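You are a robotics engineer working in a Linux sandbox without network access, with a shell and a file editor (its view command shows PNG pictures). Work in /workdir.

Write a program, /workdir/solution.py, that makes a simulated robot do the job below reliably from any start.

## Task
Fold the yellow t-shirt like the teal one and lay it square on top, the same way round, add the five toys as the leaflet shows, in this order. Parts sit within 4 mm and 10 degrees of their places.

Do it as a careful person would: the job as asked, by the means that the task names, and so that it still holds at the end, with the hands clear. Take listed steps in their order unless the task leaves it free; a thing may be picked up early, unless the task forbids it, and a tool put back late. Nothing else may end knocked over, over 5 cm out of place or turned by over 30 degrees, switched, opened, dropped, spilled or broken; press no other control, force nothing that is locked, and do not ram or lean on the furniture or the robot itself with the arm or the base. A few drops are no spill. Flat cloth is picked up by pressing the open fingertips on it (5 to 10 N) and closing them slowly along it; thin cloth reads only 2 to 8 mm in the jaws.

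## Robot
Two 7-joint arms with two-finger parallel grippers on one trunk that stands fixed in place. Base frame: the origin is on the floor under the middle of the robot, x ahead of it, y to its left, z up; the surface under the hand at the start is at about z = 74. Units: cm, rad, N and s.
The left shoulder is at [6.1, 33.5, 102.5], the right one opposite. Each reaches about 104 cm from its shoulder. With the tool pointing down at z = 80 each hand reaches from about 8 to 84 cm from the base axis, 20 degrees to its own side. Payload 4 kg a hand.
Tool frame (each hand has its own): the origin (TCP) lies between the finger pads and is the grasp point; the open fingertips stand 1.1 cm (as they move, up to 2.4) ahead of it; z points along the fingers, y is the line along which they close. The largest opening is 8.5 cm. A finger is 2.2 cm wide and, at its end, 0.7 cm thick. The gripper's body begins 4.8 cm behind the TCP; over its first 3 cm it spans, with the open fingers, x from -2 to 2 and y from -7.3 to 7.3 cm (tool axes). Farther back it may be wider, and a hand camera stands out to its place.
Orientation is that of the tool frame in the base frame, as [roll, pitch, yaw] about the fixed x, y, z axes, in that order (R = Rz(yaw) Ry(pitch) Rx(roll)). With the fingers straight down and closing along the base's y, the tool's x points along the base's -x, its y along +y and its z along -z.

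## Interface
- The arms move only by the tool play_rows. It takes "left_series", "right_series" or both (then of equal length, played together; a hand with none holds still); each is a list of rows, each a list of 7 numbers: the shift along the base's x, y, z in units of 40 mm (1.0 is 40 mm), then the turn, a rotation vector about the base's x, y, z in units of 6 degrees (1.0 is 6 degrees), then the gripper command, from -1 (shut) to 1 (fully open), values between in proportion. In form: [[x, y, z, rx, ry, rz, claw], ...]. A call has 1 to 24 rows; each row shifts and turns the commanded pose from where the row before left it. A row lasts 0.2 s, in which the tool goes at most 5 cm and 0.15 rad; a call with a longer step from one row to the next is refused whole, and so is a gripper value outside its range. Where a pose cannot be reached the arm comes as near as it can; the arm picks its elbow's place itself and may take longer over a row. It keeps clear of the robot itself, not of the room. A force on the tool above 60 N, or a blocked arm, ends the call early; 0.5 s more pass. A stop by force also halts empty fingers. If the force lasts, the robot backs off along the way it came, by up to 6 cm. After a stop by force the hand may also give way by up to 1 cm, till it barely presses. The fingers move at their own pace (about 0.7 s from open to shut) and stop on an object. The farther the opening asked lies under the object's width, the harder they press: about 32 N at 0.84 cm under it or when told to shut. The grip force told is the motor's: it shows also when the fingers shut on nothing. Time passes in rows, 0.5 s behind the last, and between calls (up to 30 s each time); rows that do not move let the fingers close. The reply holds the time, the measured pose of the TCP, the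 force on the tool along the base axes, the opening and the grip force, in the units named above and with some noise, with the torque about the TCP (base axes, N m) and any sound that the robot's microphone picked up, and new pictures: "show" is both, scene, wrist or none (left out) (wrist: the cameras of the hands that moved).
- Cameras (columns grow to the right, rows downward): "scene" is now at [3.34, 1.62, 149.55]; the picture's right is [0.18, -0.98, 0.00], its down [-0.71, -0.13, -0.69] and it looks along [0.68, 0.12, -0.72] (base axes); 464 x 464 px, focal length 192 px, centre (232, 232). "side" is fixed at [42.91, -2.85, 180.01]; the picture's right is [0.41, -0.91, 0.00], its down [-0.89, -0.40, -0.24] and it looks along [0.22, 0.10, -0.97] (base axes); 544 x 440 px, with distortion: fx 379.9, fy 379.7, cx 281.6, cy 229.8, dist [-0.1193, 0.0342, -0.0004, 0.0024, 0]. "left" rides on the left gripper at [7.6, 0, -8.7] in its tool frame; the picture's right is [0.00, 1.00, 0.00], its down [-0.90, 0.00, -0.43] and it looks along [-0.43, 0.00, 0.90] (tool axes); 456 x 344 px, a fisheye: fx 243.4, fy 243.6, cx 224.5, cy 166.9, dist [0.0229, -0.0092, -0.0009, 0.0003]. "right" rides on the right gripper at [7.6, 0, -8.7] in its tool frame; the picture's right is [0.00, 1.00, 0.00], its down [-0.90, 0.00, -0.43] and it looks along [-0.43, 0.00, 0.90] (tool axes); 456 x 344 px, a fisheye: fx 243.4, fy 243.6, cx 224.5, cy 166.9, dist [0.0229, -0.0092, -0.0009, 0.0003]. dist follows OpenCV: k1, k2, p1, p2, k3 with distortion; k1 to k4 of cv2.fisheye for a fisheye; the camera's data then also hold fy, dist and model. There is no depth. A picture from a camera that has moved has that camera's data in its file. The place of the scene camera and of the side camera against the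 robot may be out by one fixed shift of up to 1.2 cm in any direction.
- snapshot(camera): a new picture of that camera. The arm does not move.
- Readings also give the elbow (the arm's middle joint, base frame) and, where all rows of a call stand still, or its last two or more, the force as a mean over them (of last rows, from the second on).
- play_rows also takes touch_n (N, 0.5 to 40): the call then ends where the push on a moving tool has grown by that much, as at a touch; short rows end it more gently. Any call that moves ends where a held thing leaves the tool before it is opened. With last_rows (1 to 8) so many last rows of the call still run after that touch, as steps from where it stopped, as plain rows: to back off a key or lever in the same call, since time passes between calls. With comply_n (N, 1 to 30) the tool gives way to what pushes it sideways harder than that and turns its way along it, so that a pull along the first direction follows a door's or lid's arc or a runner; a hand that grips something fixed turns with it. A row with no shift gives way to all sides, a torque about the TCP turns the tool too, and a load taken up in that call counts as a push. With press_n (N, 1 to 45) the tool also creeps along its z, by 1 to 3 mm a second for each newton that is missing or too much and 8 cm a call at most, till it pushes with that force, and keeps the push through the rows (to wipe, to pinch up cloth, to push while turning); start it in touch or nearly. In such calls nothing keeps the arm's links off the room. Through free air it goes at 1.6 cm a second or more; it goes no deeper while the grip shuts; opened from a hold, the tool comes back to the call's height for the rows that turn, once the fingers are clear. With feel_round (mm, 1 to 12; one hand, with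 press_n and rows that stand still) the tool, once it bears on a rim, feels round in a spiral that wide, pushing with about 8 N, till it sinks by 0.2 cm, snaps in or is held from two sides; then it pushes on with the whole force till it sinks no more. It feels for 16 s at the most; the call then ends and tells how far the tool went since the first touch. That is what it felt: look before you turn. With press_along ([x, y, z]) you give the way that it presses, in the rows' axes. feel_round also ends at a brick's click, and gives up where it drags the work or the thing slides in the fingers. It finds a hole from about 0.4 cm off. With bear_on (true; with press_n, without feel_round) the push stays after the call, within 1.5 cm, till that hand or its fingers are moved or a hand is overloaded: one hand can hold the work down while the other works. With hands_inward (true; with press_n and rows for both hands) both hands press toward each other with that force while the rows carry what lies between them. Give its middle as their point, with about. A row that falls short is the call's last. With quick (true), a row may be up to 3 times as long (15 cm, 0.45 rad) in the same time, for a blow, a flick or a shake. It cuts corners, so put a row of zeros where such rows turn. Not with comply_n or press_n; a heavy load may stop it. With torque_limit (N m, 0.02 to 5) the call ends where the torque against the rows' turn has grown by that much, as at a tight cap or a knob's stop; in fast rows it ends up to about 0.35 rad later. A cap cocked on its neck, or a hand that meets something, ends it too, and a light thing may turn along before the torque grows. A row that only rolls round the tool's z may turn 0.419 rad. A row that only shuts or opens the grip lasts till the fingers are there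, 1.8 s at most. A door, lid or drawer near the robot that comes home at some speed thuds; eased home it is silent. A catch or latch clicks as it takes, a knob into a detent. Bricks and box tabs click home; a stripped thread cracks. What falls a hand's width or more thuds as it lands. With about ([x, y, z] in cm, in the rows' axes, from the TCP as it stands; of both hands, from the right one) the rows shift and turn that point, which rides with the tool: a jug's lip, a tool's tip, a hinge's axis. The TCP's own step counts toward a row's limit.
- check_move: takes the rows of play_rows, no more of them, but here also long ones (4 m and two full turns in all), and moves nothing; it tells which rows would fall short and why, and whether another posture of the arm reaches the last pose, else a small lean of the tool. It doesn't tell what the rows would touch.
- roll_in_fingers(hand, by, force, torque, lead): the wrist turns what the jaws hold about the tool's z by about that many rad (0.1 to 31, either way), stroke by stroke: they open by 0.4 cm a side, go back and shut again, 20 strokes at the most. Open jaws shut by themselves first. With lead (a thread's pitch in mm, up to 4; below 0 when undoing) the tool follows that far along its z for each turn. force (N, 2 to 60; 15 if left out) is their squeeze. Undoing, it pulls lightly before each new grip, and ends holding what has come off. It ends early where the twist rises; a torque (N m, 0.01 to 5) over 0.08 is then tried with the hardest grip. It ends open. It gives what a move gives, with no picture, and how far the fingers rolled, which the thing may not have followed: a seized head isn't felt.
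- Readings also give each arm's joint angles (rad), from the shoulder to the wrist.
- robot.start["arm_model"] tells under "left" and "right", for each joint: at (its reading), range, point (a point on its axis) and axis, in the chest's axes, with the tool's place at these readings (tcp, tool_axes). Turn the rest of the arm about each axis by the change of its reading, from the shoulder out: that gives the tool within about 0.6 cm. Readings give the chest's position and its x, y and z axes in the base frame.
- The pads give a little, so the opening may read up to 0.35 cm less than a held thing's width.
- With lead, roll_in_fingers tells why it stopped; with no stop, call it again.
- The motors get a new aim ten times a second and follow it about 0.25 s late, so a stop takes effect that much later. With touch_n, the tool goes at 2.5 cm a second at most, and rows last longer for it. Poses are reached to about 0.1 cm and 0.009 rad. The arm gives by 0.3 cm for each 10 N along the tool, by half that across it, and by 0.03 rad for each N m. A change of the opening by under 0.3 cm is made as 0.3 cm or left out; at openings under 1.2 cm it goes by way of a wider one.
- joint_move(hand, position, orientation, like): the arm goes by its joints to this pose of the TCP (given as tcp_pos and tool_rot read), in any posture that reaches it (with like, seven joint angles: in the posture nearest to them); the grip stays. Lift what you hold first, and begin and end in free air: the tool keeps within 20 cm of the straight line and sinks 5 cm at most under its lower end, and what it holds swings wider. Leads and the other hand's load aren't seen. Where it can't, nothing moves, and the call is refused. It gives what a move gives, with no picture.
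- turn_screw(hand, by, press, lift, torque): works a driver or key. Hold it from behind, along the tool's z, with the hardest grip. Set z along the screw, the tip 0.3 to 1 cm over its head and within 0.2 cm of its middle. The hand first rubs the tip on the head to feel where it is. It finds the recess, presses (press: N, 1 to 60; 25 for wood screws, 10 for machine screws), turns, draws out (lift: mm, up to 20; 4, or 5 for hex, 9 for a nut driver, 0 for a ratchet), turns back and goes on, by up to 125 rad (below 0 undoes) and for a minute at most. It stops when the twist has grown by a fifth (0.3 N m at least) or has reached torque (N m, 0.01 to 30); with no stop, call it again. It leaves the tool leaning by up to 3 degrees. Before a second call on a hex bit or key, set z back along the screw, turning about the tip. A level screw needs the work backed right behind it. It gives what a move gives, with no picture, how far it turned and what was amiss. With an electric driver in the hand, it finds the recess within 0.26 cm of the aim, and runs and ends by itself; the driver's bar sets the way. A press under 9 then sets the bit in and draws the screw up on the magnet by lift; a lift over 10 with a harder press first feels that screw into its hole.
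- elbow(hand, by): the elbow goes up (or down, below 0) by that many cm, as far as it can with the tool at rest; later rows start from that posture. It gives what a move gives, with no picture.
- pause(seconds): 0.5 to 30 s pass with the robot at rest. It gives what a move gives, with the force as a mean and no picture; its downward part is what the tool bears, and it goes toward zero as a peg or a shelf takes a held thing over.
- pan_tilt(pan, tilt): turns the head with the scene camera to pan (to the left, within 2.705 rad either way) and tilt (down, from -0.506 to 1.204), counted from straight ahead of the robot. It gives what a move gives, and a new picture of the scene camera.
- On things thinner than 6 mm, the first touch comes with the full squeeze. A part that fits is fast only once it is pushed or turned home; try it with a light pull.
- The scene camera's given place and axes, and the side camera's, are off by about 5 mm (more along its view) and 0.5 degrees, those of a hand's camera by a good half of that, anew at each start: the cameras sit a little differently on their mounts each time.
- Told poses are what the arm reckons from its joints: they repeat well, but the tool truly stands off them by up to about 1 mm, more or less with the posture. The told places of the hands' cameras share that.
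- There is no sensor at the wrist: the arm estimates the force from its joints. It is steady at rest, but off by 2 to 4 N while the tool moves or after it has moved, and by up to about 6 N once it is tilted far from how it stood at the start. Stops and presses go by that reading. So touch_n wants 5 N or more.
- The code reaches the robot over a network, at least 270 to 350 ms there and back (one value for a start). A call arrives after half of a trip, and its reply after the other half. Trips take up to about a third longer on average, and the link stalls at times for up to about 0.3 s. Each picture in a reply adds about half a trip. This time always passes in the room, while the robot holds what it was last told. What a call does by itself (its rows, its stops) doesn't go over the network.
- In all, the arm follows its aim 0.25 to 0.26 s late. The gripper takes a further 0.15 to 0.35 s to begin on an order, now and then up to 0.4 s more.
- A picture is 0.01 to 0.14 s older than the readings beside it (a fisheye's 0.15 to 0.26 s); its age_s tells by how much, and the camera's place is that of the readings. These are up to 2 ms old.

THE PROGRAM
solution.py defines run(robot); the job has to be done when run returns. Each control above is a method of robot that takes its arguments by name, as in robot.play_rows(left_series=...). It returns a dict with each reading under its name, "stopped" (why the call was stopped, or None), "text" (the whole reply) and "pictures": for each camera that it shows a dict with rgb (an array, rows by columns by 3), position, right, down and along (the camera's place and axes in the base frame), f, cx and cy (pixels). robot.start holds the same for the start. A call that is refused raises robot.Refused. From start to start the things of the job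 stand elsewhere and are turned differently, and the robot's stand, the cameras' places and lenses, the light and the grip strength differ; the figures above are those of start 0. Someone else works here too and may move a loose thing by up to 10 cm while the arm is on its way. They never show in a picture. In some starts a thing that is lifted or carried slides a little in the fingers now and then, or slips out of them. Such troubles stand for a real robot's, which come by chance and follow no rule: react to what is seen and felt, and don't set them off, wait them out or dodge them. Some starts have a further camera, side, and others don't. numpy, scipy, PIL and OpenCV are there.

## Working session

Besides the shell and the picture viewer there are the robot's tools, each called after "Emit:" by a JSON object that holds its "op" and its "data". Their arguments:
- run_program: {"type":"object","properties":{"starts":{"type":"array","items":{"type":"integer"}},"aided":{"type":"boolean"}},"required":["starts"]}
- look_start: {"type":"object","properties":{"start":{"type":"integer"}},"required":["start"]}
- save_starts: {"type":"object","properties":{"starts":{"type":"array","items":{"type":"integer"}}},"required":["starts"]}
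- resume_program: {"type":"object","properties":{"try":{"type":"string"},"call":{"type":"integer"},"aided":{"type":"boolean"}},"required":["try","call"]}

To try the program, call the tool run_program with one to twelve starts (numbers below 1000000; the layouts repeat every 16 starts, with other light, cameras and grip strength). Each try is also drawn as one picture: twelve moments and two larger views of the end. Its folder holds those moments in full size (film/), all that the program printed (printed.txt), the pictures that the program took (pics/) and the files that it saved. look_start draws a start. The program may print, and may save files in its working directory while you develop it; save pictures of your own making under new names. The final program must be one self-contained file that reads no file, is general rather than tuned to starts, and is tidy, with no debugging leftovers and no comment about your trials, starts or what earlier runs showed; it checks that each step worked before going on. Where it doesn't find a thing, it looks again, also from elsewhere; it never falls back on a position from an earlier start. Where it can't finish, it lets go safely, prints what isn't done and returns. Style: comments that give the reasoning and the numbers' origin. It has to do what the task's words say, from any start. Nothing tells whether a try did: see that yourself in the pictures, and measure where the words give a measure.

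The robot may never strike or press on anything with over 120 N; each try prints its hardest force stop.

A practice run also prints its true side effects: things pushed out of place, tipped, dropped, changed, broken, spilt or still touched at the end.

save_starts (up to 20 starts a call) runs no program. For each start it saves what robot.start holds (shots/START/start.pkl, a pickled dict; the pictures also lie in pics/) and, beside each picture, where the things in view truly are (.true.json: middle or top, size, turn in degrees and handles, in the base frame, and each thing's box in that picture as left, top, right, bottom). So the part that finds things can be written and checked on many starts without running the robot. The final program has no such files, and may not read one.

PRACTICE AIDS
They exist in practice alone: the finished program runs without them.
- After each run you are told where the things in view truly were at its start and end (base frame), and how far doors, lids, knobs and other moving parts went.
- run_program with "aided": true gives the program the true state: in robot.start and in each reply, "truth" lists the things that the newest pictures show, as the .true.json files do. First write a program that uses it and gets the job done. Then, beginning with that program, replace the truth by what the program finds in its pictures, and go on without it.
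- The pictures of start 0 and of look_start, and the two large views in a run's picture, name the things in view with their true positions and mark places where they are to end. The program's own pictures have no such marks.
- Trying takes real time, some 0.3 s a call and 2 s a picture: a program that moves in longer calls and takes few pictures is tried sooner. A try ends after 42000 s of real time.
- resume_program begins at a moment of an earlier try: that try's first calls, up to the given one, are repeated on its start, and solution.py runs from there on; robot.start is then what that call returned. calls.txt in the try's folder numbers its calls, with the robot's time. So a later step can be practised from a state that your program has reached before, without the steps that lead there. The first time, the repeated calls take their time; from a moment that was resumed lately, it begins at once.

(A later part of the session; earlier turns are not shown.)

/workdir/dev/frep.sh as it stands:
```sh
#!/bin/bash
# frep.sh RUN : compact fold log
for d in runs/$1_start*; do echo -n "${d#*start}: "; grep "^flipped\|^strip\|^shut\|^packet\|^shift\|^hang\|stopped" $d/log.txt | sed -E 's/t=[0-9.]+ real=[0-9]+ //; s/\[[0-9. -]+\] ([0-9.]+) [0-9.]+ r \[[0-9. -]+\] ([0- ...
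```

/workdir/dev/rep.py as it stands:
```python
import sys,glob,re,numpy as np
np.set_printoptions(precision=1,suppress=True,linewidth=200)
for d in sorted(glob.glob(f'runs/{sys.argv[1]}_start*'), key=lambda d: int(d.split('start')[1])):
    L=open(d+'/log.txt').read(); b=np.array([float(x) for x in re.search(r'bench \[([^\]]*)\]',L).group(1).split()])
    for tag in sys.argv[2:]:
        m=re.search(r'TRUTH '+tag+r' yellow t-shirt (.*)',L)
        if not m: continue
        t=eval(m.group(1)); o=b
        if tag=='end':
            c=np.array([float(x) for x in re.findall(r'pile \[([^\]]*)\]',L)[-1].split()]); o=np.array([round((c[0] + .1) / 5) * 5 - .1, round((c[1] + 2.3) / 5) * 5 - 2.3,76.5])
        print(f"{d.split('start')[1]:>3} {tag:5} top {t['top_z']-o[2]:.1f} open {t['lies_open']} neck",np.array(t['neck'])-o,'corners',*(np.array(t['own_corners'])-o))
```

```bash
cd /workdir; python3 dev/stage.py 018 end_right pile 6; python3 dev/stage.py 018 flip_left table 6; python3 dev/stage.py 018 over_scene 150,130,350,330 6; python3 dev/rep.py 018 end; dev/frep.sh 018; for d in runs/018_start*; do grep -A1 "^hang" $d/log.txt | tail -1; done
```

```text
112 end   top 3.7 open 0.27 neck [10.   0.2  0.1] corners [5.2 2.2 1.2] [ 8.1 -3.7  0.5] [1.7 3.9 2.5] [ 4.9 -3.9  2.2]
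113 end   top 3.7 open 0.27 neck [ 9.5 -0.3  0.1] corners [5.6 1.4 0.9] [ 7.8 -3.6  0.9] [2.1 4.2 2.1] [ 6.  -2.4  1.9]
114 end   top 4.3 open 0.27 neck [10.  -0.8  0.1] corners [5.9 1.9 1.7] [ 9.1 -3.4  0.9] [1.2 4.  2.4] [ 6.2 -4.3  2.4]
115 end   top 3.7 open 0.29 neck [10.1  0.   0.1] corners [5.6 2.6 1.4] [ 6.8 -3.3  0.4] [3.3 0.6 1.7] [ 5.  -4.2  2.6]
117 end   top 4.3 open 0.28 neck [10.  -0.5  0.1] corners [5.4 1.9 1.3] [ 9.2 -6.5  0.7] [3.2 0.8 2.2] [ 6.5 -3.9  2.4]
119 end   top 3.7 open 0.27 neck [9.6 0.5 0.1] corners [6.5 1.6 1.4] [ 9.  -4.7  0.6] [2.6 4.2 2.4] [ 5.3 -3.6  2.5]
120 end   top 3.6 open 0.29 neck [10.1 -1.2  0.1] corners [5.4 3.8 1. ] [ 8.5 -5.1  0.8] [2.5 3.4 1.4] [ 6.1 -2.8  1.6]
123 end   top 3.6 open 0.27 neck [10.7 -0.2  0.1] corners [7.5 2.4 0.9] [ 8.7 -0.8  1.4] [3.6 4.8 1.8] [ 5.1 -5.4  2.1]
124 end   top 3.7 open 0.25 neck [ 9.1 -1.7  0.9] corners [7.9 3.2 0.8] [ 9.2 -4.8  0.7] [2.5 4.7 1.8] [ 4.4 -3.3  1.8]
125 end   top 3.6 open 0.27 neck [9.2 0.5 0.1] corners [6.5 1.2 1.9] [ 7.6 -5.5  2.4] [2.3 3.3 1.9] [ 4.4 -5.3  2.3]
126 end   top 4.6 open 0.26 neck [ 9.8 -1.9  0.1] corners [5.  5.  1.6] [ 8.5 -4.4  0.1] [2.9 3.6 2.2] [ 4.5 -4.1  2.7]
127 end   top 3.7 open 0.29 neck [10.4  0.6  0.1] corners [5.1 0.  1.2] [ 7.8 -8.2  0.4] [2.1 3.  1.1] [ 7.2 -2.5  0.6]
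112: shut l 0.57 0.68|flipped [40.76 7.2 ] -0.6 0.09 [-0.14 -2.04]|shift -0.03 -0.14 2.3|shut l 0.34 0.3|strip [40.12 7.2 ] off 0.65 yaw 1.07 width [16.4 16.4 16.6 16.8 16.68 17. 17.72]| stopped stopped in row 6 (left hand): the held thing left the tool; the commanded pose is now the measured o|shut l 2.01 0.76|hang l 0.72 0.68|packet [ 0.15 0.55 0.15 -0.25] |
113: shut l 0.37 0.43|flipped [40.39 7.6 ] -0.2 -0.43 [-0.19 -1.32]|shift 0.46 0.65 2.3|shut l 0.37 0.31|strip [40.13 7.4 ] off -0.14 yaw 1.02 width [16.2 16.4 16.53 16.2 16.4 16.4 16.6 ]|shut l 0.68 0.78|hang l 0.65 0.68|packet [-0.65 0.75 0.35 -0.25] |
114: shut l 0.48 0.56|flipped [40.95 8. ] -0.08 0.02 [-0.25 -1.75]|shift -0.1 -0.03 2.3|shut l 0.53 0.32|strip [40.21 7.4 ] off -0.26 yaw 0.29 width [17.4 17.2 17.01 17. 16.8 16.8 17.4 ]|shut l 0.68 0.83|hang l 0.65 0.71|packet [-0.65 -0.25 -0.25 0.35] |
115: shut l 0.29 0.29|flipped [40.09 8. ] -0.4 -0.5 [ 0.33 -1.05]|shift 0.76 0.75 2.3|shut l 0.47 0.36|strip [40.12 7.8 ] off 0.21 yaw 0.42 width [16.88 16.72 16.8 16.8 16.6 16.6 16.52]|shut l 0.81 0.75|hang l 0.75 0.73|packet [-0.05 0.55 -0.05 0.35] |
117: shut l 0.32 0.4|flipped [40.19 7.4 ] -0.48 -0.18 [ 0.23 -1.8 ]|shift 0.36 0.27 2.3|shut l 0.4 0.4|strip [39.67 7.4 ] off -0.23 yaw 1.99 width [17. 17. 16.8 16.8 16.4 16.6 17. ]|shut l 0.76 0.72|hang l 0.68 0.68|packet [-0.05 0.15 -0.45 0.75] |
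119: shut l 0.29 0.55|flipped [39.87 7.4 ] -0.8 0.22 [-0.3 -1.75]|shift 0.4 -0.33 2.3|shut l 0.49 0.29|strip [39.78 7. ] off 0.1 yaw 0.22 width [16.2 16.2 16.4 16.6 16.4 16.62 17. ]|shut l 0.75 0.84|hang l 0.72 0.75|packet [-0.85 0.95 -0.25 0.15] |
120: shut l 0.35 0.41|flipped [40.39 7.2 ] -0.4 0.39 [-0.47 -1.36]|shift 0.36 -0.59 2.3|shut l 0.43 0.29|strip [39.72 7. ] off -0.43 yaw 0.64 width [17. 17.08 17.2 17. 16.6 16.6 16.6 ]|shut l 0.81 0.72|hang l 0.72 0.64|packet [0.35 1.15 0.35 0.75] |
123: shut l 0.37 0.51|flipped [40.02 6.6 ] -0.6 0.7 [-0.5 -2.47]|shift -0.37 -1.05 2.3|shut l 0.48 0.27|strip [38.58 6.2 ] off 0.19 yaw -1.68 width [15.4 15.8 16.2 16.4 16.2 16.4 16.8]|shut l 0.82 0.85|hang l 0.68 0.75|packet [ 0.35 -0.25 -0.65 -0.45] |
124: shut l 0.38 0.29|flipped [41.57 7.4 ] -0.4 -0.07 [-0.85 -1.8 ]|shift -0.32 0.1 2.3|shut l 0.45 0.29|strip [41.02 6.8 ] off -0.99 yaw 1.32 width [17.62 17.2 16.98 16.6 16.4 17.18 16.6 ]|shut l 0.7 0.9|hang l 0.64 0.77|packet [-1.25 -0.45 -0.05 0.55] |
125: shut l 0.27 0.32|flipped [40.07 7.4 ] -0.2 0.09 [-1.1 -1.73]|shift 0.48 -0.13 2.3|shut l 0.36 0.27|strip [39.61 7. ] off -0.02 yaw -0.56 width [16.6 16.8 16.6 16.8 16.79 16.6 16.4 ]|shut l 0.88 0.88|hang l 0.77 0.53|packet [-0.45 0.15 0.15 0.55] |
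126: shut l 0.47 0.53|flipped [41.2 8.8] -0.0 -0.5 [-1.4 -0.24]|shift 0.95 0.75 2.3|shut l 0.4 0.65|strip [41.64 7.6 ] off -1.43 yaw 1.91 width [17.8 16.4 16.2 16.2 16. 17.2 16.2]|shut l 0.81 0.68|hang l 0.78 0.65|packet [-0.85 -0.25 0.55 0.95] |
127: shut l 0.48 0.36|flipped [39.69 6.8 ] -0.53 -0.03 [-0.56 -2.16]|shift -0.02 0.05 2.3|shut l 0.55 0.55|strip [38.26 6.4 ] off 0.28 yaw -0.22 width [16.2 16.8 17.2 17.2 17. 17. 17.2]|shut l 0.84 0.72|hang l 0.77 0.65|packet [ 0.15 0.95 -0.25 0.35] |
force [1.2, -4.3, -3.7] [2.1, -0.5, -3.1]
force [-2.4, -2.2, -1.3] [-2.6, 3.3, -1.2]
force [0.4, 1.6, 1.9] [-0.3, 2.6, 0.3]
force [-4.3, 0.0, 0.8] [-0.4, 5.4, -3.1]
force [1.8, -7.9, 0.3] [0.8, 4.7, 0.9]
force [2.0, -0.7, -0.2] [0.3, 2.7, -0.1]
force [1.6, -3.6, -0.5] [-1.9, 4.4, 0.4]
force [-0.9, -7.4, -0.4] [-2.8, 2.2, -2.4]
force [-0.6, 0.0, 0.4] [-0.5, 2.8, -1.8]
force [2.1, -6.8, 0.3] [-0.2, 1.6, -0.8]
force [1.7, -0.1, 1.6] [4.2, 4.7, 0.6]
force [-0.7, -2.3, -1.2] [-0.8, 4.0, 0.7]
```

View /workdir/view/end_right.png

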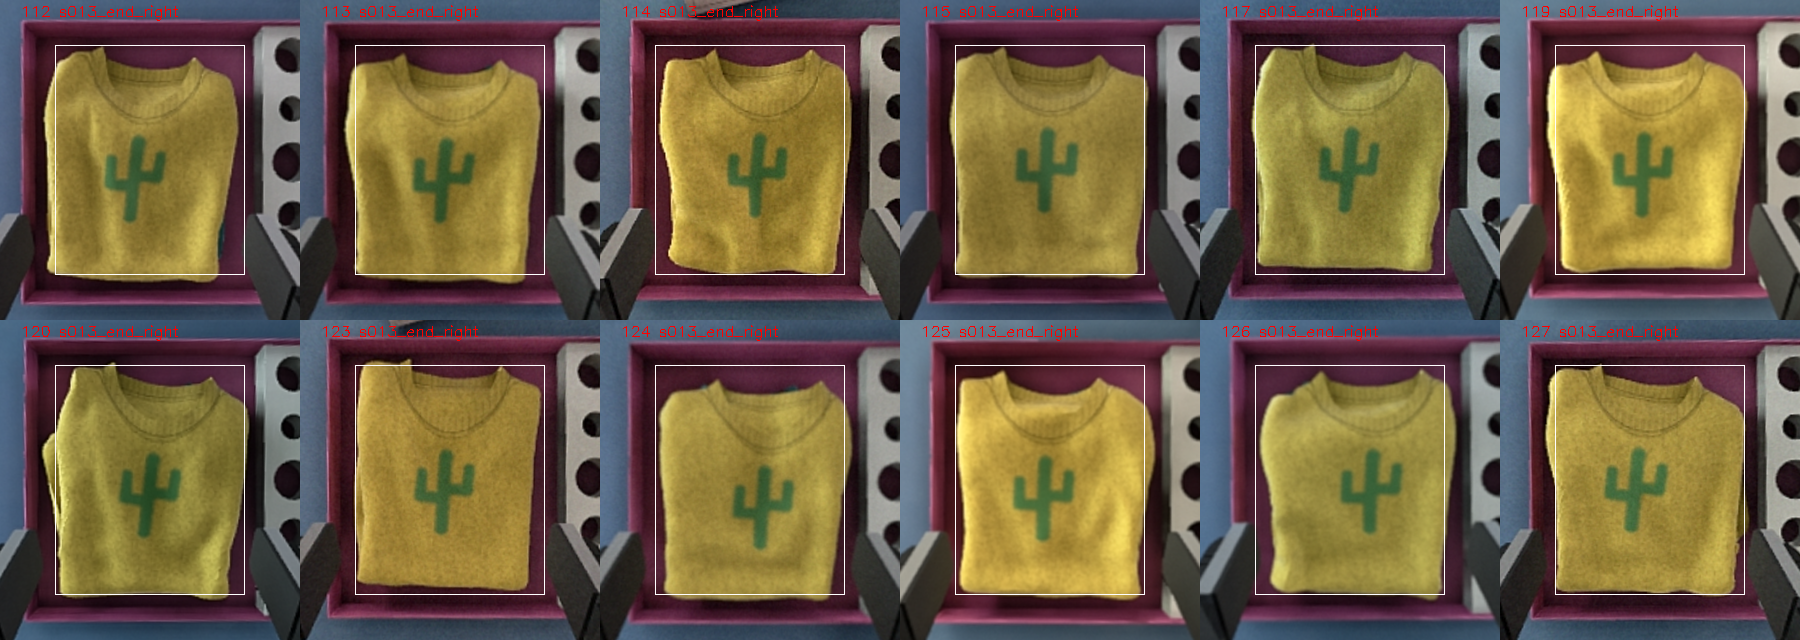

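View /workdir/view/flip_left.png

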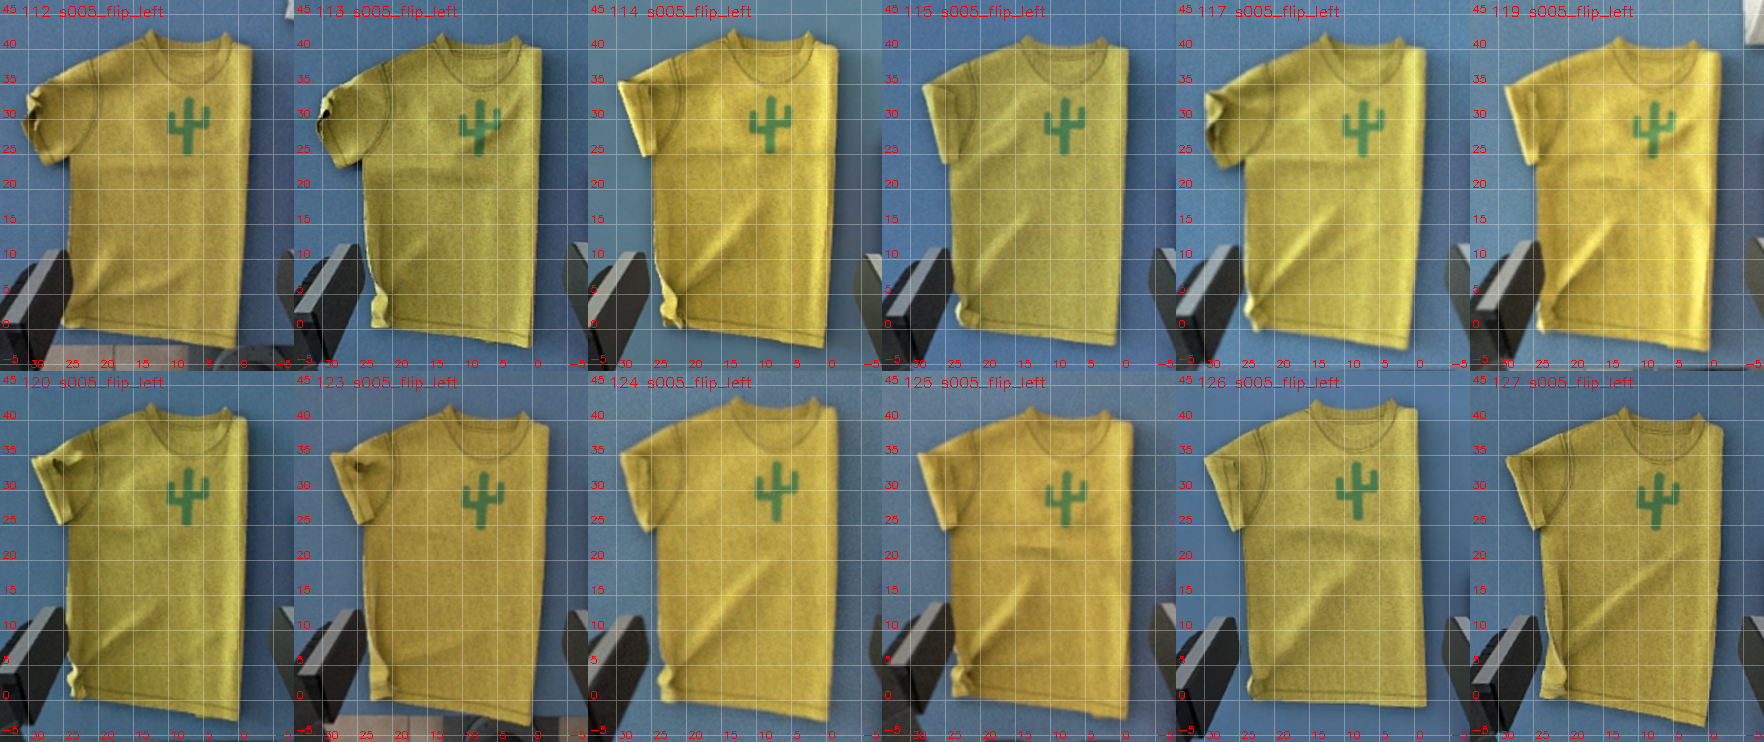

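```bash
cd /workdir; ls; ls dev dev/src; wc -l dev/src/*.py; cat dev/build.py
```

```text
__pycache__
dev
pics
runs
shots
solution.py
start0
view
dev:
base.py
base2.py
build.py
cam.py
colstat.py
e1.py
e2.py
e3.py
e4.py
e5.py
frep.sh
jr.py
mock.py
mock2.py
mont.py
old_c_fold_013.py
old_e_toys_015.py
pin.sh
rep.py
sol.py
src
stage.py
t_cal.py
t_cloth.py
t_col.py
t_find.py
t_hand.py
t_holes.py
t_neck.py
tl.sh
x_dry.py
x_fold.py
x_ids.py
x_toys.py
x_var.py

dev/src:
a_base.py
b_seecloth.py
c_fold.py
d_seetoys.py
e_toys.py
f_run.py
z_dev.py
  294 dev/src/a_base.py
   97 dev/src/b_seecloth.py
  268 dev/src/c_fold.py
  187 dev/src/d_seetoys.py
  303 dev/src/e_toys.py
   29 dev/src/f_run.py
   14 dev/src/z_dev.py
 1192 total
import sys, glob, re
# build.py final|dev out [extra files]
mode, out = sys.argv[1], sys.argv[2]
text = ''.join(open(f).read() for f in sorted(glob.glob('/workdir/dev/src/*.py')) + sys.argv[3:])
lines = []
for l in text.split('\n'):
    if mode == 'final':
        if l.endswith('# DEV'): continue
        l = l.replace('#FINAL ', '')
        l = re.sub(r"(\.picture\([^,()]+), f?'[^']*'\)", r'\1)', l)
    elif '#FINAL' in l: continue
    lines.append(l)
open(out, 'w').write('\n'.join(lines))
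```

```bash
cd /workdir; cat dev/src/a_base.py
```

```text
"""Fold the yellow t-shirt onto the teal one in the gift tray, then seat the five toys in the tray's block.

Lengths are cm and angles degrees, in the base frame. Sizes of things were measured on the things themselves;
where they lie is always taken from pictures.
"""
from collections import namedtuple
from itertools import product

import cv2
import numpy as np
from scipy import ndimage, optimize
from scipy.spatial.transform import Rotation

TABLE = 74.0
UP = np.array([0.0, 0.0, 1.0])
HANDS = ('left', 'right')


class Failed(Exception):
    """A step did not work and cannot be made good."""


# ---------------------------------------------------------------- geometry

def turned(axis, degrees):
    return Rotation.from_euler(axis, degrees, degrees=True).as_matrix()


def tool(heading, lean):
    """Fingers down, hand camera on the side of the heading, fingertips leaning towards the heading."""
    return turned('z', heading) @ turned('y', -lean) @ np.diag([1.0, -1.0, -1.0])


def unit(vector):
    return vector / (np.linalg.norm(vector, axis=-1, keepdims=True) + 1e-9)


class Frame:
    """Axes on the table top: u along the yaw, v to the left of it, h up."""

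    def __init__(self, origin, yaw=0.0):
        self.origin = np.array([origin[0], origin[1], TABLE])
        self.yaw = float(yaw)
        self.axes = turned('z', yaw)

    def __call__(self, u, v, h=0.0):
        return self.origin + np.stack(np.broadcast_arrays(u, v, h), axis=-1) @ self.axes.T

    def local(self, point):
        return (np.asarray(point) - self.origin) @ self.axes

    def gap_to(self, other):
        """How far the worse of two points 20 cm apart lies from its twin in the other frame."""
        return max(np.linalg.norm(self(u, 0) - other(u, 0)) for u in (-10, 10))


# ---------------------------------------------------------------- cameras

class Picture:
    """A picture with the model of the camera that took it."""

    def __init__(self, data):
        self.rgb = np.float32(data['rgb']) / 255
        self.hsv = cv2.cvtColor(cv2.GaussianBlur(self.rgb, (0, 0), 0.7), cv2.COLOR_RGB2HSV)
        self.axes = np.array([data['right'], data['down'], data['along']], float).T
        self.position = np.array(data['position'], float)
        self.focal = np.array([data['f'], data.get('fy', data['f'])])
        self.centre = np.array([data['cx'], data['cy']]) - 0.5      # array indices count from a pixel's middle
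        self.fisheye = data['dist'] if data.get('model') == 'fisheye' else None

    def bent(self, angle):
        """Distance from the picture's centre, in focal lengths, of a ray at this angle to the optical axis."""
        if self.fisheye is None:
            return np.tan(np.minimum(angle, 1.5))
        return angle * (1 + sum(k * np.minimum(angle, 1.4) ** (2 * i + 2) for i, k in enumerate(self.fisheye)))

    def project(self, points):
        seen = (np.asarray(points) - self.position) @ self.axes
        across = np.linalg.norm(seen[..., :2], axis=-1, keepdims=True) + 1e-9
        return self.centre + self.focal * seen[..., :2] / across * self.bent(np.arctan2(across, seen[..., 2:]))

    def meet(self, pixel, z):
        """Where the ray of a pixel meets the level z."""
        offset = (np.asarray(pixel, float) - self.centre) / self.focal
        angles = np.linspace(0, 1.4, 200)
        angle = np.interp(np.linalg.norm(offset), self.bent(angles), angles)
        ray = self.axes @ np.append(unit(offset) * np.sin(angle), np.cos(angle))
        return self.position + ray * (z - self.position[2]) / min(ray[2], -0.05)

    def colour(self, name):
        """Per pixel, from 0 to 1: how surely it has this colour."""
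        hue, spread, least, most, darkest = COLOURS[name]
        h, s, v = cv2.split(self.hsv)
        if name == 'blue':      # the bottle has the table's hue, but a third more saturation or over
            least *= np.median(np.append(s[self.colour('table') > 0.5], 0.4))
        off = np.abs((h - hue + 180) % 360 - 180)
        ramps = ((spread - off) / 6, (s - least) / 0.1, (most - s) / 0.1, (v - darkest) / 0.08)
        return np.clip(np.min(ramps, axis=0) + 0.5, 0, 1)


# Hue, its spread, least and most saturation, least brightness. Light changes brightness a lot but hue by under
# 10 degrees, so the bounds lie midway between neighbouring colours.
COLOURS = {
    'yellow': (52, 14, 0.30, 2.0, 0.15),
    'orange': (26, 12, 0.55, 2.0, 0.15),
    'red': (358, 12, 0.58, 2.0, 0.20),
    'pink': (326, 21, 0.30, 2.0, 0.08),
    'purple': (264, 22, 0.30, 2.0, 0.12),
    'blue': (213, 16, 1.33, 2.0, 0.15),
    'table': (214, 22, 0.27, 0.68, 0.10),
    'teal': (180, 17, 0.30, 2.0, 0.15),
    'green': (122, 38, 0.22, 2.0, 0.20),
    'white': (0, 360, -1.0, 0.24, 0.40),
}


def sample(image, pixels):
    """The image between its pixels; 0 outside it."""
    pixels = np.float32(pixels)
    flat = pixels.reshape(-1, pixels.shape[-2], 2)
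    values = cv2.remap(image, flat[..., 0], flat[..., 1], cv2.INTER_LINEAR)
    return values.reshape(pixels.shape[:-1] + image.shape[2:])


class Plan:
    """A view from straight above of a level piece of a frame: rows run along u, columns along v."""

    def __init__(self, frame, u_range, v_range, h, cell):
        self.frame, self.cell = frame, cell
        self.u, self.v = np.arange(*u_range, cell), np.arange(*v_range, cell)
        self.points = frame(self.u[:, None], self.v[None, :], h)

    def of(self, picture, image):
        return sample(image, picture.project(self.points))

    def evidence(self, pictures, pro, contra):
        """From +1 (shows a colour of pro) to -1 (one of contra); 0 where hidden by something else or out of view."""
        total = sum(self.of(p, sum(map(p.colour, pro)) - sum(map(p.colour, contra))) for p in pictures)
        return np.clip(total, -1, 1)

    def fit(self, evidence, outline, yaws):
        """The frame in which an outline covers the most evidence, and the mean evidence under it (1 at best)."""
        size = int(np.linalg.norm(outline, axis=1).max() / self.cell) + 2

        def stencil(yaw):
            corners = outline @ turned('z', yaw)[:2, :2].T / self.cell + size
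            mask = np.zeros((2 * size + 1, 2 * size + 1), np.float32)
            return cv2.fillPoly(mask, [np.int32(corners[:, ::-1] * 16)], 1.0, shift=4)

        def best_place(yaw):
            score = cv2.filter2D(evidence, -1, stencil(yaw), borderType=cv2.BORDER_CONSTANT)
            return score.max(), *np.unravel_index(score.argmax(), score.shape), yaw

        inside = np.argwhere(stencil(0) > 0) - size
        smooth = cv2.GaussianBlur(evidence, (0, 0), 1.0)

        def mean_under(pose, image=smooth):
            cells = inside @ turned('z', pose[2])[:2, :2].T + pose[:2]
            return ndimage.map_coordinates(image, cells.T, order=1).mean()

        start = np.array(max(map(best_place, yaws))[1:], float)
        simplex = np.vstack([start, start + np.eye(3)])
        row, column, yaw = pose = optimize.minimize(lambda pose: -mean_under(pose), start, method='Nelder-Mead',
                                                    options={'initial_simplex': simplex, 'xatol': 0.05}).x
        origin = self.frame(self.u[0] + row * self.cell, self.v[0] + column * self.cell)
        return Frame(origin, self.frame.yaw + yaw), mean_under(pose, evidence)


def mirrored(left_half):
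    """A closed outline from the (u, v) corners of its left half."""
    half = np.array(left_half, float)
    return np.vstack([half, half[::-1] * [1, -1]])


def largest_patch(mask):
    labels, count = ndimage.label(mask)
    if count == 0:
        return mask
    return ndimage.binary_fill_holes(labels == 1 + np.bincount(labels.ravel())[1:].argmax())


# ---------------------------------------------------------------- arms

Goal = namedtuple('Goal', 'at turn gap', defaults=(None, None, None))      # place, orientation, opening; None keeps it

OPEN = 8.5
SHOULDERS = {'left': np.array([6.1, 33.5, 102.5]), 'right': np.array([6.1, -33.5, 102.5])}
WRIST = np.array([0, 0, -31.0])         # in the tool frame, from the arm model
WRIST_REACH = 71.0                      # the stretched arm spans 73.5
WRIST_NEAREST = 26.5                    # the elbow's end stop keeps the wrist 24 from the shoulder
POSTURE = {'left': [0.1, 0.5, 0.0, 1.5, 0.0, 0.8, -0.1], 'right': [-0.3, 0.5, -0.7, 1.8, 0.1, 0.5, 0.2]}   # elbows up
CAMERA = np.array([7.6, 0, -8.7])
CAMERA_AXIS = unit(np.array([-0.43, 0, 0.90]))
TCP = np.zeros(3)
FINGERTIP = np.array([-1.1, 0, 2.4])    # the corner of the shut fingers that a leaning tool holds cloth with


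def wrist_distance(hand, at, turn, point=FINGERTIP):
    return np.linalg.norm(at + turn @ (WRIST - point) - SHOULDERS[hand])


def least_lean(hand, at, heading, lean, point=FINGERTIP):
    """Leaning brings the wrist nearer to the shoulder: the least lean, from this one on, that reaches the place."""
    for lean in range(int(lean), 80):
        if wrist_distance(hand, at, tool(heading, lean), point) < WRIST_REACH:
            break
    return lean


class Arms:
    """Moves in straight legs. A leg is a dict of a Goal per hand, which places self.point of that tool."""

    def __init__(self, robot):
        self.robot, self.now = robot, robot.start
        self.point = FINGERTIP
        self.gap = {hand: self.opening(hand) for hand in HANDS}

    def turn(self, hand):
        return Rotation.from_euler('xyz', self.now[hand + '_tool_rot']).as_matrix()

    def at(self, hand):
        return np.array(self.now[hand + '_tcp_pos']) + self.turn(hand) @ self.point

    def opening(self, hand):
        return self.now[hand + '_opening']

    def rows(self, legs, step, swing):
        """The rows of play_rows for each hand that moves, and where each hand ends."""
        hands = [hand for hand in HANDS if any(hand in leg for leg in legs)]
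        here = {hand: Goal(self.at(hand), self.turn(hand), self.gap[hand]) for hand in hands}
        rows = {hand: [] for hand in hands}
        for leg in legs:
            there = {hand: Goal(*(old if new is None else new for old, new in zip(here[hand], leg.get(hand, Goal()))))
                     for hand in hands}
            spin = {hand: Rotation.from_matrix(there[hand].turn @ here[hand].turn.T).as_rotvec() for hand in hands}
            count = int(np.ceil(max(leg.get('rows', 1),
                                    *(np.linalg.norm(there[hand].at - here[hand].at) / step for hand in hands),
                                    *(np.linalg.norm(spin[hand]) / swing for hand in hands))))
            for hand in hands:
                a, b, parts = here[hand], there[hand], np.linspace(0, 1, count + 1)
                tcp = [a.at + (b.at - a.at) * f - Rotation.from_rotvec(spin[hand] * f).apply(a.turn @ self.point)
                       for f in parts]
                for shift, f in zip(np.diff(tcp, axis=0), parts[1:]):
                    claw = np.clip((a.gap + (b.gap - a.gap) * f) / 4.26 - 1, -1, 1)
                    rows[hand].append([*map(float, shift / 4), *map(float, np.degrees(spin[hand]) / count / 6), float(claw)])
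            here = there
        return rows, here

    def can(self, *legs):
        rows, _ = self.rows(legs, step=15, swing=0.6)
        return 'every row is in reach' in self.robot.check_move(**{h + '_series': r for h, r in rows.items()})['text']

    def attempt(self, *legs, step=3.5, **options):
        """Plays the legs, step cm a row at most. True if no call was stopped and the hands arrived."""
        rows, ends = self.rows(legs, step, swing=0.13)
        for first in range(0, max(map(len, rows.values())), 24):
            series = {hand + '_series': rows[hand][first:first + 24] for hand in rows}
            self.now = self.robot.play_rows(**series, show='none', **options)
            joints(self.now, series)  # DEV
            self.gap.update({hand: (series[hand + '_series'][-1][6] + 1) * 4.26 for hand in rows})
            if self.now['stopped']:
                log('  stopped', self.now['stopped'])  # DEV
                return False
        # A press leaves the commanded pose up to 1 cm under the true one, hence the wide margin.
        return all(np.linalg.norm(self.at(hand) - ends[hand].at) < 1.6
                   and Rotation.from_matrix(self.turn(hand) @ ends[hand].turn.T).magnitude() < 0.1 for hand in rows)

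    def move(self, *legs, **options):
        if not self.attempt(*legs, **options):
            log('  short', [l for l in self.now['text'].split('\n') if 'row' in l], [{h: np.round(g.at, 1) for h, g in l.items() if h != 'rows' and g.at is not None} for l in legs])  # DEV
            raise Failed(f"a move fell short ({self.now['stopped'] or 'out of reach'})")

    def swing(self, hand, goal):
        """By the joints, which also brings the arm back into its easy posture; straight if that finds no way."""
        try:
            self.now = self.robot.joint_move(hand=hand, position=(goal.at - goal.turn @ self.point).tolist(), like=POSTURE[hand],
                                             orientation=Rotation.from_matrix(goal.turn).as_euler('xyz').tolist())
            joints(self.now, {hand + '_series': []})  # DEV
        except self.robot.Refused:
            log('  swing refused')  # DEV
            self.move({hand: goal})

    def viewpoint(self, hand, target, distance, heading=0.0, lean=25):
        """The hand's camera aimed at a target. At a lean of 25 it looks straight down; open fingers hide least."""
        sight = CAMERA + distance * CAMERA_AXIS
        turn = tool(heading, least_lean(hand, target, heading, lean, sight))
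        return Goal(target + turn @ (self.point - sight), turn, OPEN)

    def picture(self, camera, tag=''):  # DEV
        reply = self.robot.snapshot(camera=camera)  # DEV
        keep({**reply, 'now': self.now}, camera, tag)  # DEV
        return Picture(reply['pictures'][camera])  # DEV
    #FINAL def picture(self, camera):
    #FINAL     return Picture(self.robot.snapshot(camera=camera)['pictures'][camera])
```

```bash
cd /workdir; cat dev/src/b_seecloth.py
```

```text
# ---------------------------------------------------------------- seeing the shirts

# The flat yellow shirt from the middle of its hem: hem corner, armpit, sleeve's two corners, shoulder, neck.
SHIRT = mirrored([(0, 16.65), (26, 16.65), (24.8, 20.3), (34, 26), (40.5, 14), (43.6, 7), (45, 5.5), (43.7, 4), (43.3, 0)])
NECK = 43.3
# The teal shirt from its middle: fold, shoulder, neck. Its top lies 2.5 over the table.
PILE = mirrored([(-10.8, 8.2), (-10, 8.9), (8.6, 9.0), (9.7, 7), (10.8, 5.3), (9.9, 3.8), (9.5, 0)])
PILE_TOP = 2.5
PILE_SIZE = np.array([22.9, 18.9])
PACKET_EDGE = 4.5       # the height at which the folded shirt on top of it is widest
TRAY = mirrored([(-14.6, 15.8), (14.6, 15.8)])
TRAY_HEIGHT = 3.6
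WORKSPACE = Frame((0, 0)), (25, 115), (-65, 85)


def find_flat_shirt(pictures, near=None):
    """The frame of the flat shirt (origin: middle of the hem, u to the neck) and how much of it is seen to fit."""
    middle = np.array([NECK / 2, 0])
    if near is None:
        plan = Plan(*WORKSPACE, 0.3, 1.0)
    else:
        plan = Plan(near, (-14, 60), (-40, 40), 0.3, 0.4)
    frame, fit = plan.fit(plan.evidence(pictures, ['yellow'], ['table']), SHIRT - middle, range(-32, 33, 4))
    return Frame(frame(*-middle), frame.yaw), fit


def find_pile(pictures, near=None):
    """The frame of the teal shirt (origin: its middle, u to the neck) and how much of it is seen to fit."""
    if near is None:
        plan = Plan(*WORKSPACE, PILE_TOP - 0.5, 1.0)
    else:
        plan = Plan(near, (-26, 26), (-24, 24), PILE_TOP - 0.5, 0.25)
    pile, fit = plan.fit(plan.evidence(pictures, ['teal'], ['pink', 'table']), PILE, range(-32, 33, 4))
    if near is not None:
        # The soft outline tells the turn to 2 degrees only; where the tray agrees, its straight walls tell it better.
        plan = Plan(pile, (-22, 22), (-26, 20), TRAY_HEIGHT, 0.25)
        tray, _ = plan.fit(plan.evidence(pictures, ['pink', 'white', 'teal'], ['table']), TRAY, range(-4, 5, 2))
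        if abs(tray.yaw - pile.yaw) < 4:
            pile = Frame(pile.origin, tray.yaw)
    return pile, fit


class Outline:
    """The outline of the yellow shirt, front up and neck along u, as seen at the height h in a piece of a frame."""

    def __init__(self, picture, frame, u_range, v_range, h):
        plan = Plan(frame, u_range, v_range, h, 0.2)
        mask = largest_patch(plan.of(picture, picture.colour('yellow')) > 0.5)
        self.area = mask.sum() * plan.cell ** 2
        if self.area < 200:         # half of the finished packet
            raise Failed('the yellow shirt is not where it was laid')
        cactus = frame.local(plan.points[mask & (plan.of(picture, picture.colour('green')) > 0.5)])
        self.front_up = len(cactus) * plan.cell ** 2 > 5         # the print covers 10 to 19 square cm
        rows, columns = mask.any(axis=1), mask.any(axis=0)
        self.u, self.v = plan.u[rows], plan.v[columns]
        self.right = plan.v[mask.argmax(axis=1)][rows]
        self.left = plan.v[::-1][mask[:, ::-1].argmax(axis=1)][rows]
        self.near = plan.u[mask.argmax(axis=0)][columns]
        self.far = plan.u[::-1][mask[::-1].argmax(axis=0)][columns]
        self.neck = self.find_neck()
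        # The neck lies 11 beyond the middle of the print. If it seems much nearer, a shoulder has flopped under.
        if self.front_up and self.neck[0] - cactus[:, 0].mean() < 9.3:
            self.neck = cactus.mean(axis=0)[:2] + [11.1, 0]

    def find_neck(self):
        """The middle of the neck: where the far edge has the shape of the collar with its two points."""
        across = np.linspace(-6.6, 6.6, 67)
        collar = np.interp(np.abs(across), SHIRT[8::-1, 1][:5], SHIRT[8::-1, 0][:5]) - NECK

        def match(v):
            rest = np.interp(v + across, self.v, self.far, left=-50, right=-50) - collar
            slope, level = np.polyfit(across, rest, 1)
            return np.std(rest - slope * across) + 0.1 * abs(slope) + 0.05 * (self.far.max() - level), level, v

        return np.array(min(map(match, self.v))[1:])

    def side(self, edge, u_from, u_to):
        """A straight line v(u) through a stretch of the left or right edge."""
        part = (self.u > u_from) & (self.u < u_to)
        if part.sum() < 10:
            raise Failed('the yellow shirt is crumpled')
        return np.poly1d(np.polyfit(self.u[part], edge[part], 1))


def cloth_points(picture):
    """Points of the table, one per square cm, that lie at least 2 cm inside the yellow shirt."""
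    plan = Plan(*WORKSPACE, 0.5, 1.0)
    return plan.points[ndimage.binary_erosion(largest_patch(plan.of(picture, picture.colour('yellow')) > 0.5), iterations=2)]


def has_moved(points, pictures):
    """Does bare table show where the shirt was?"""
    bare = sum(sample(p.colour('table'), p.project(points)) for p in pictures) > 0.5
    log('  bare', int(bare.sum()), 'of', len(points))  # DEV
    return bare.sum() > 15
```

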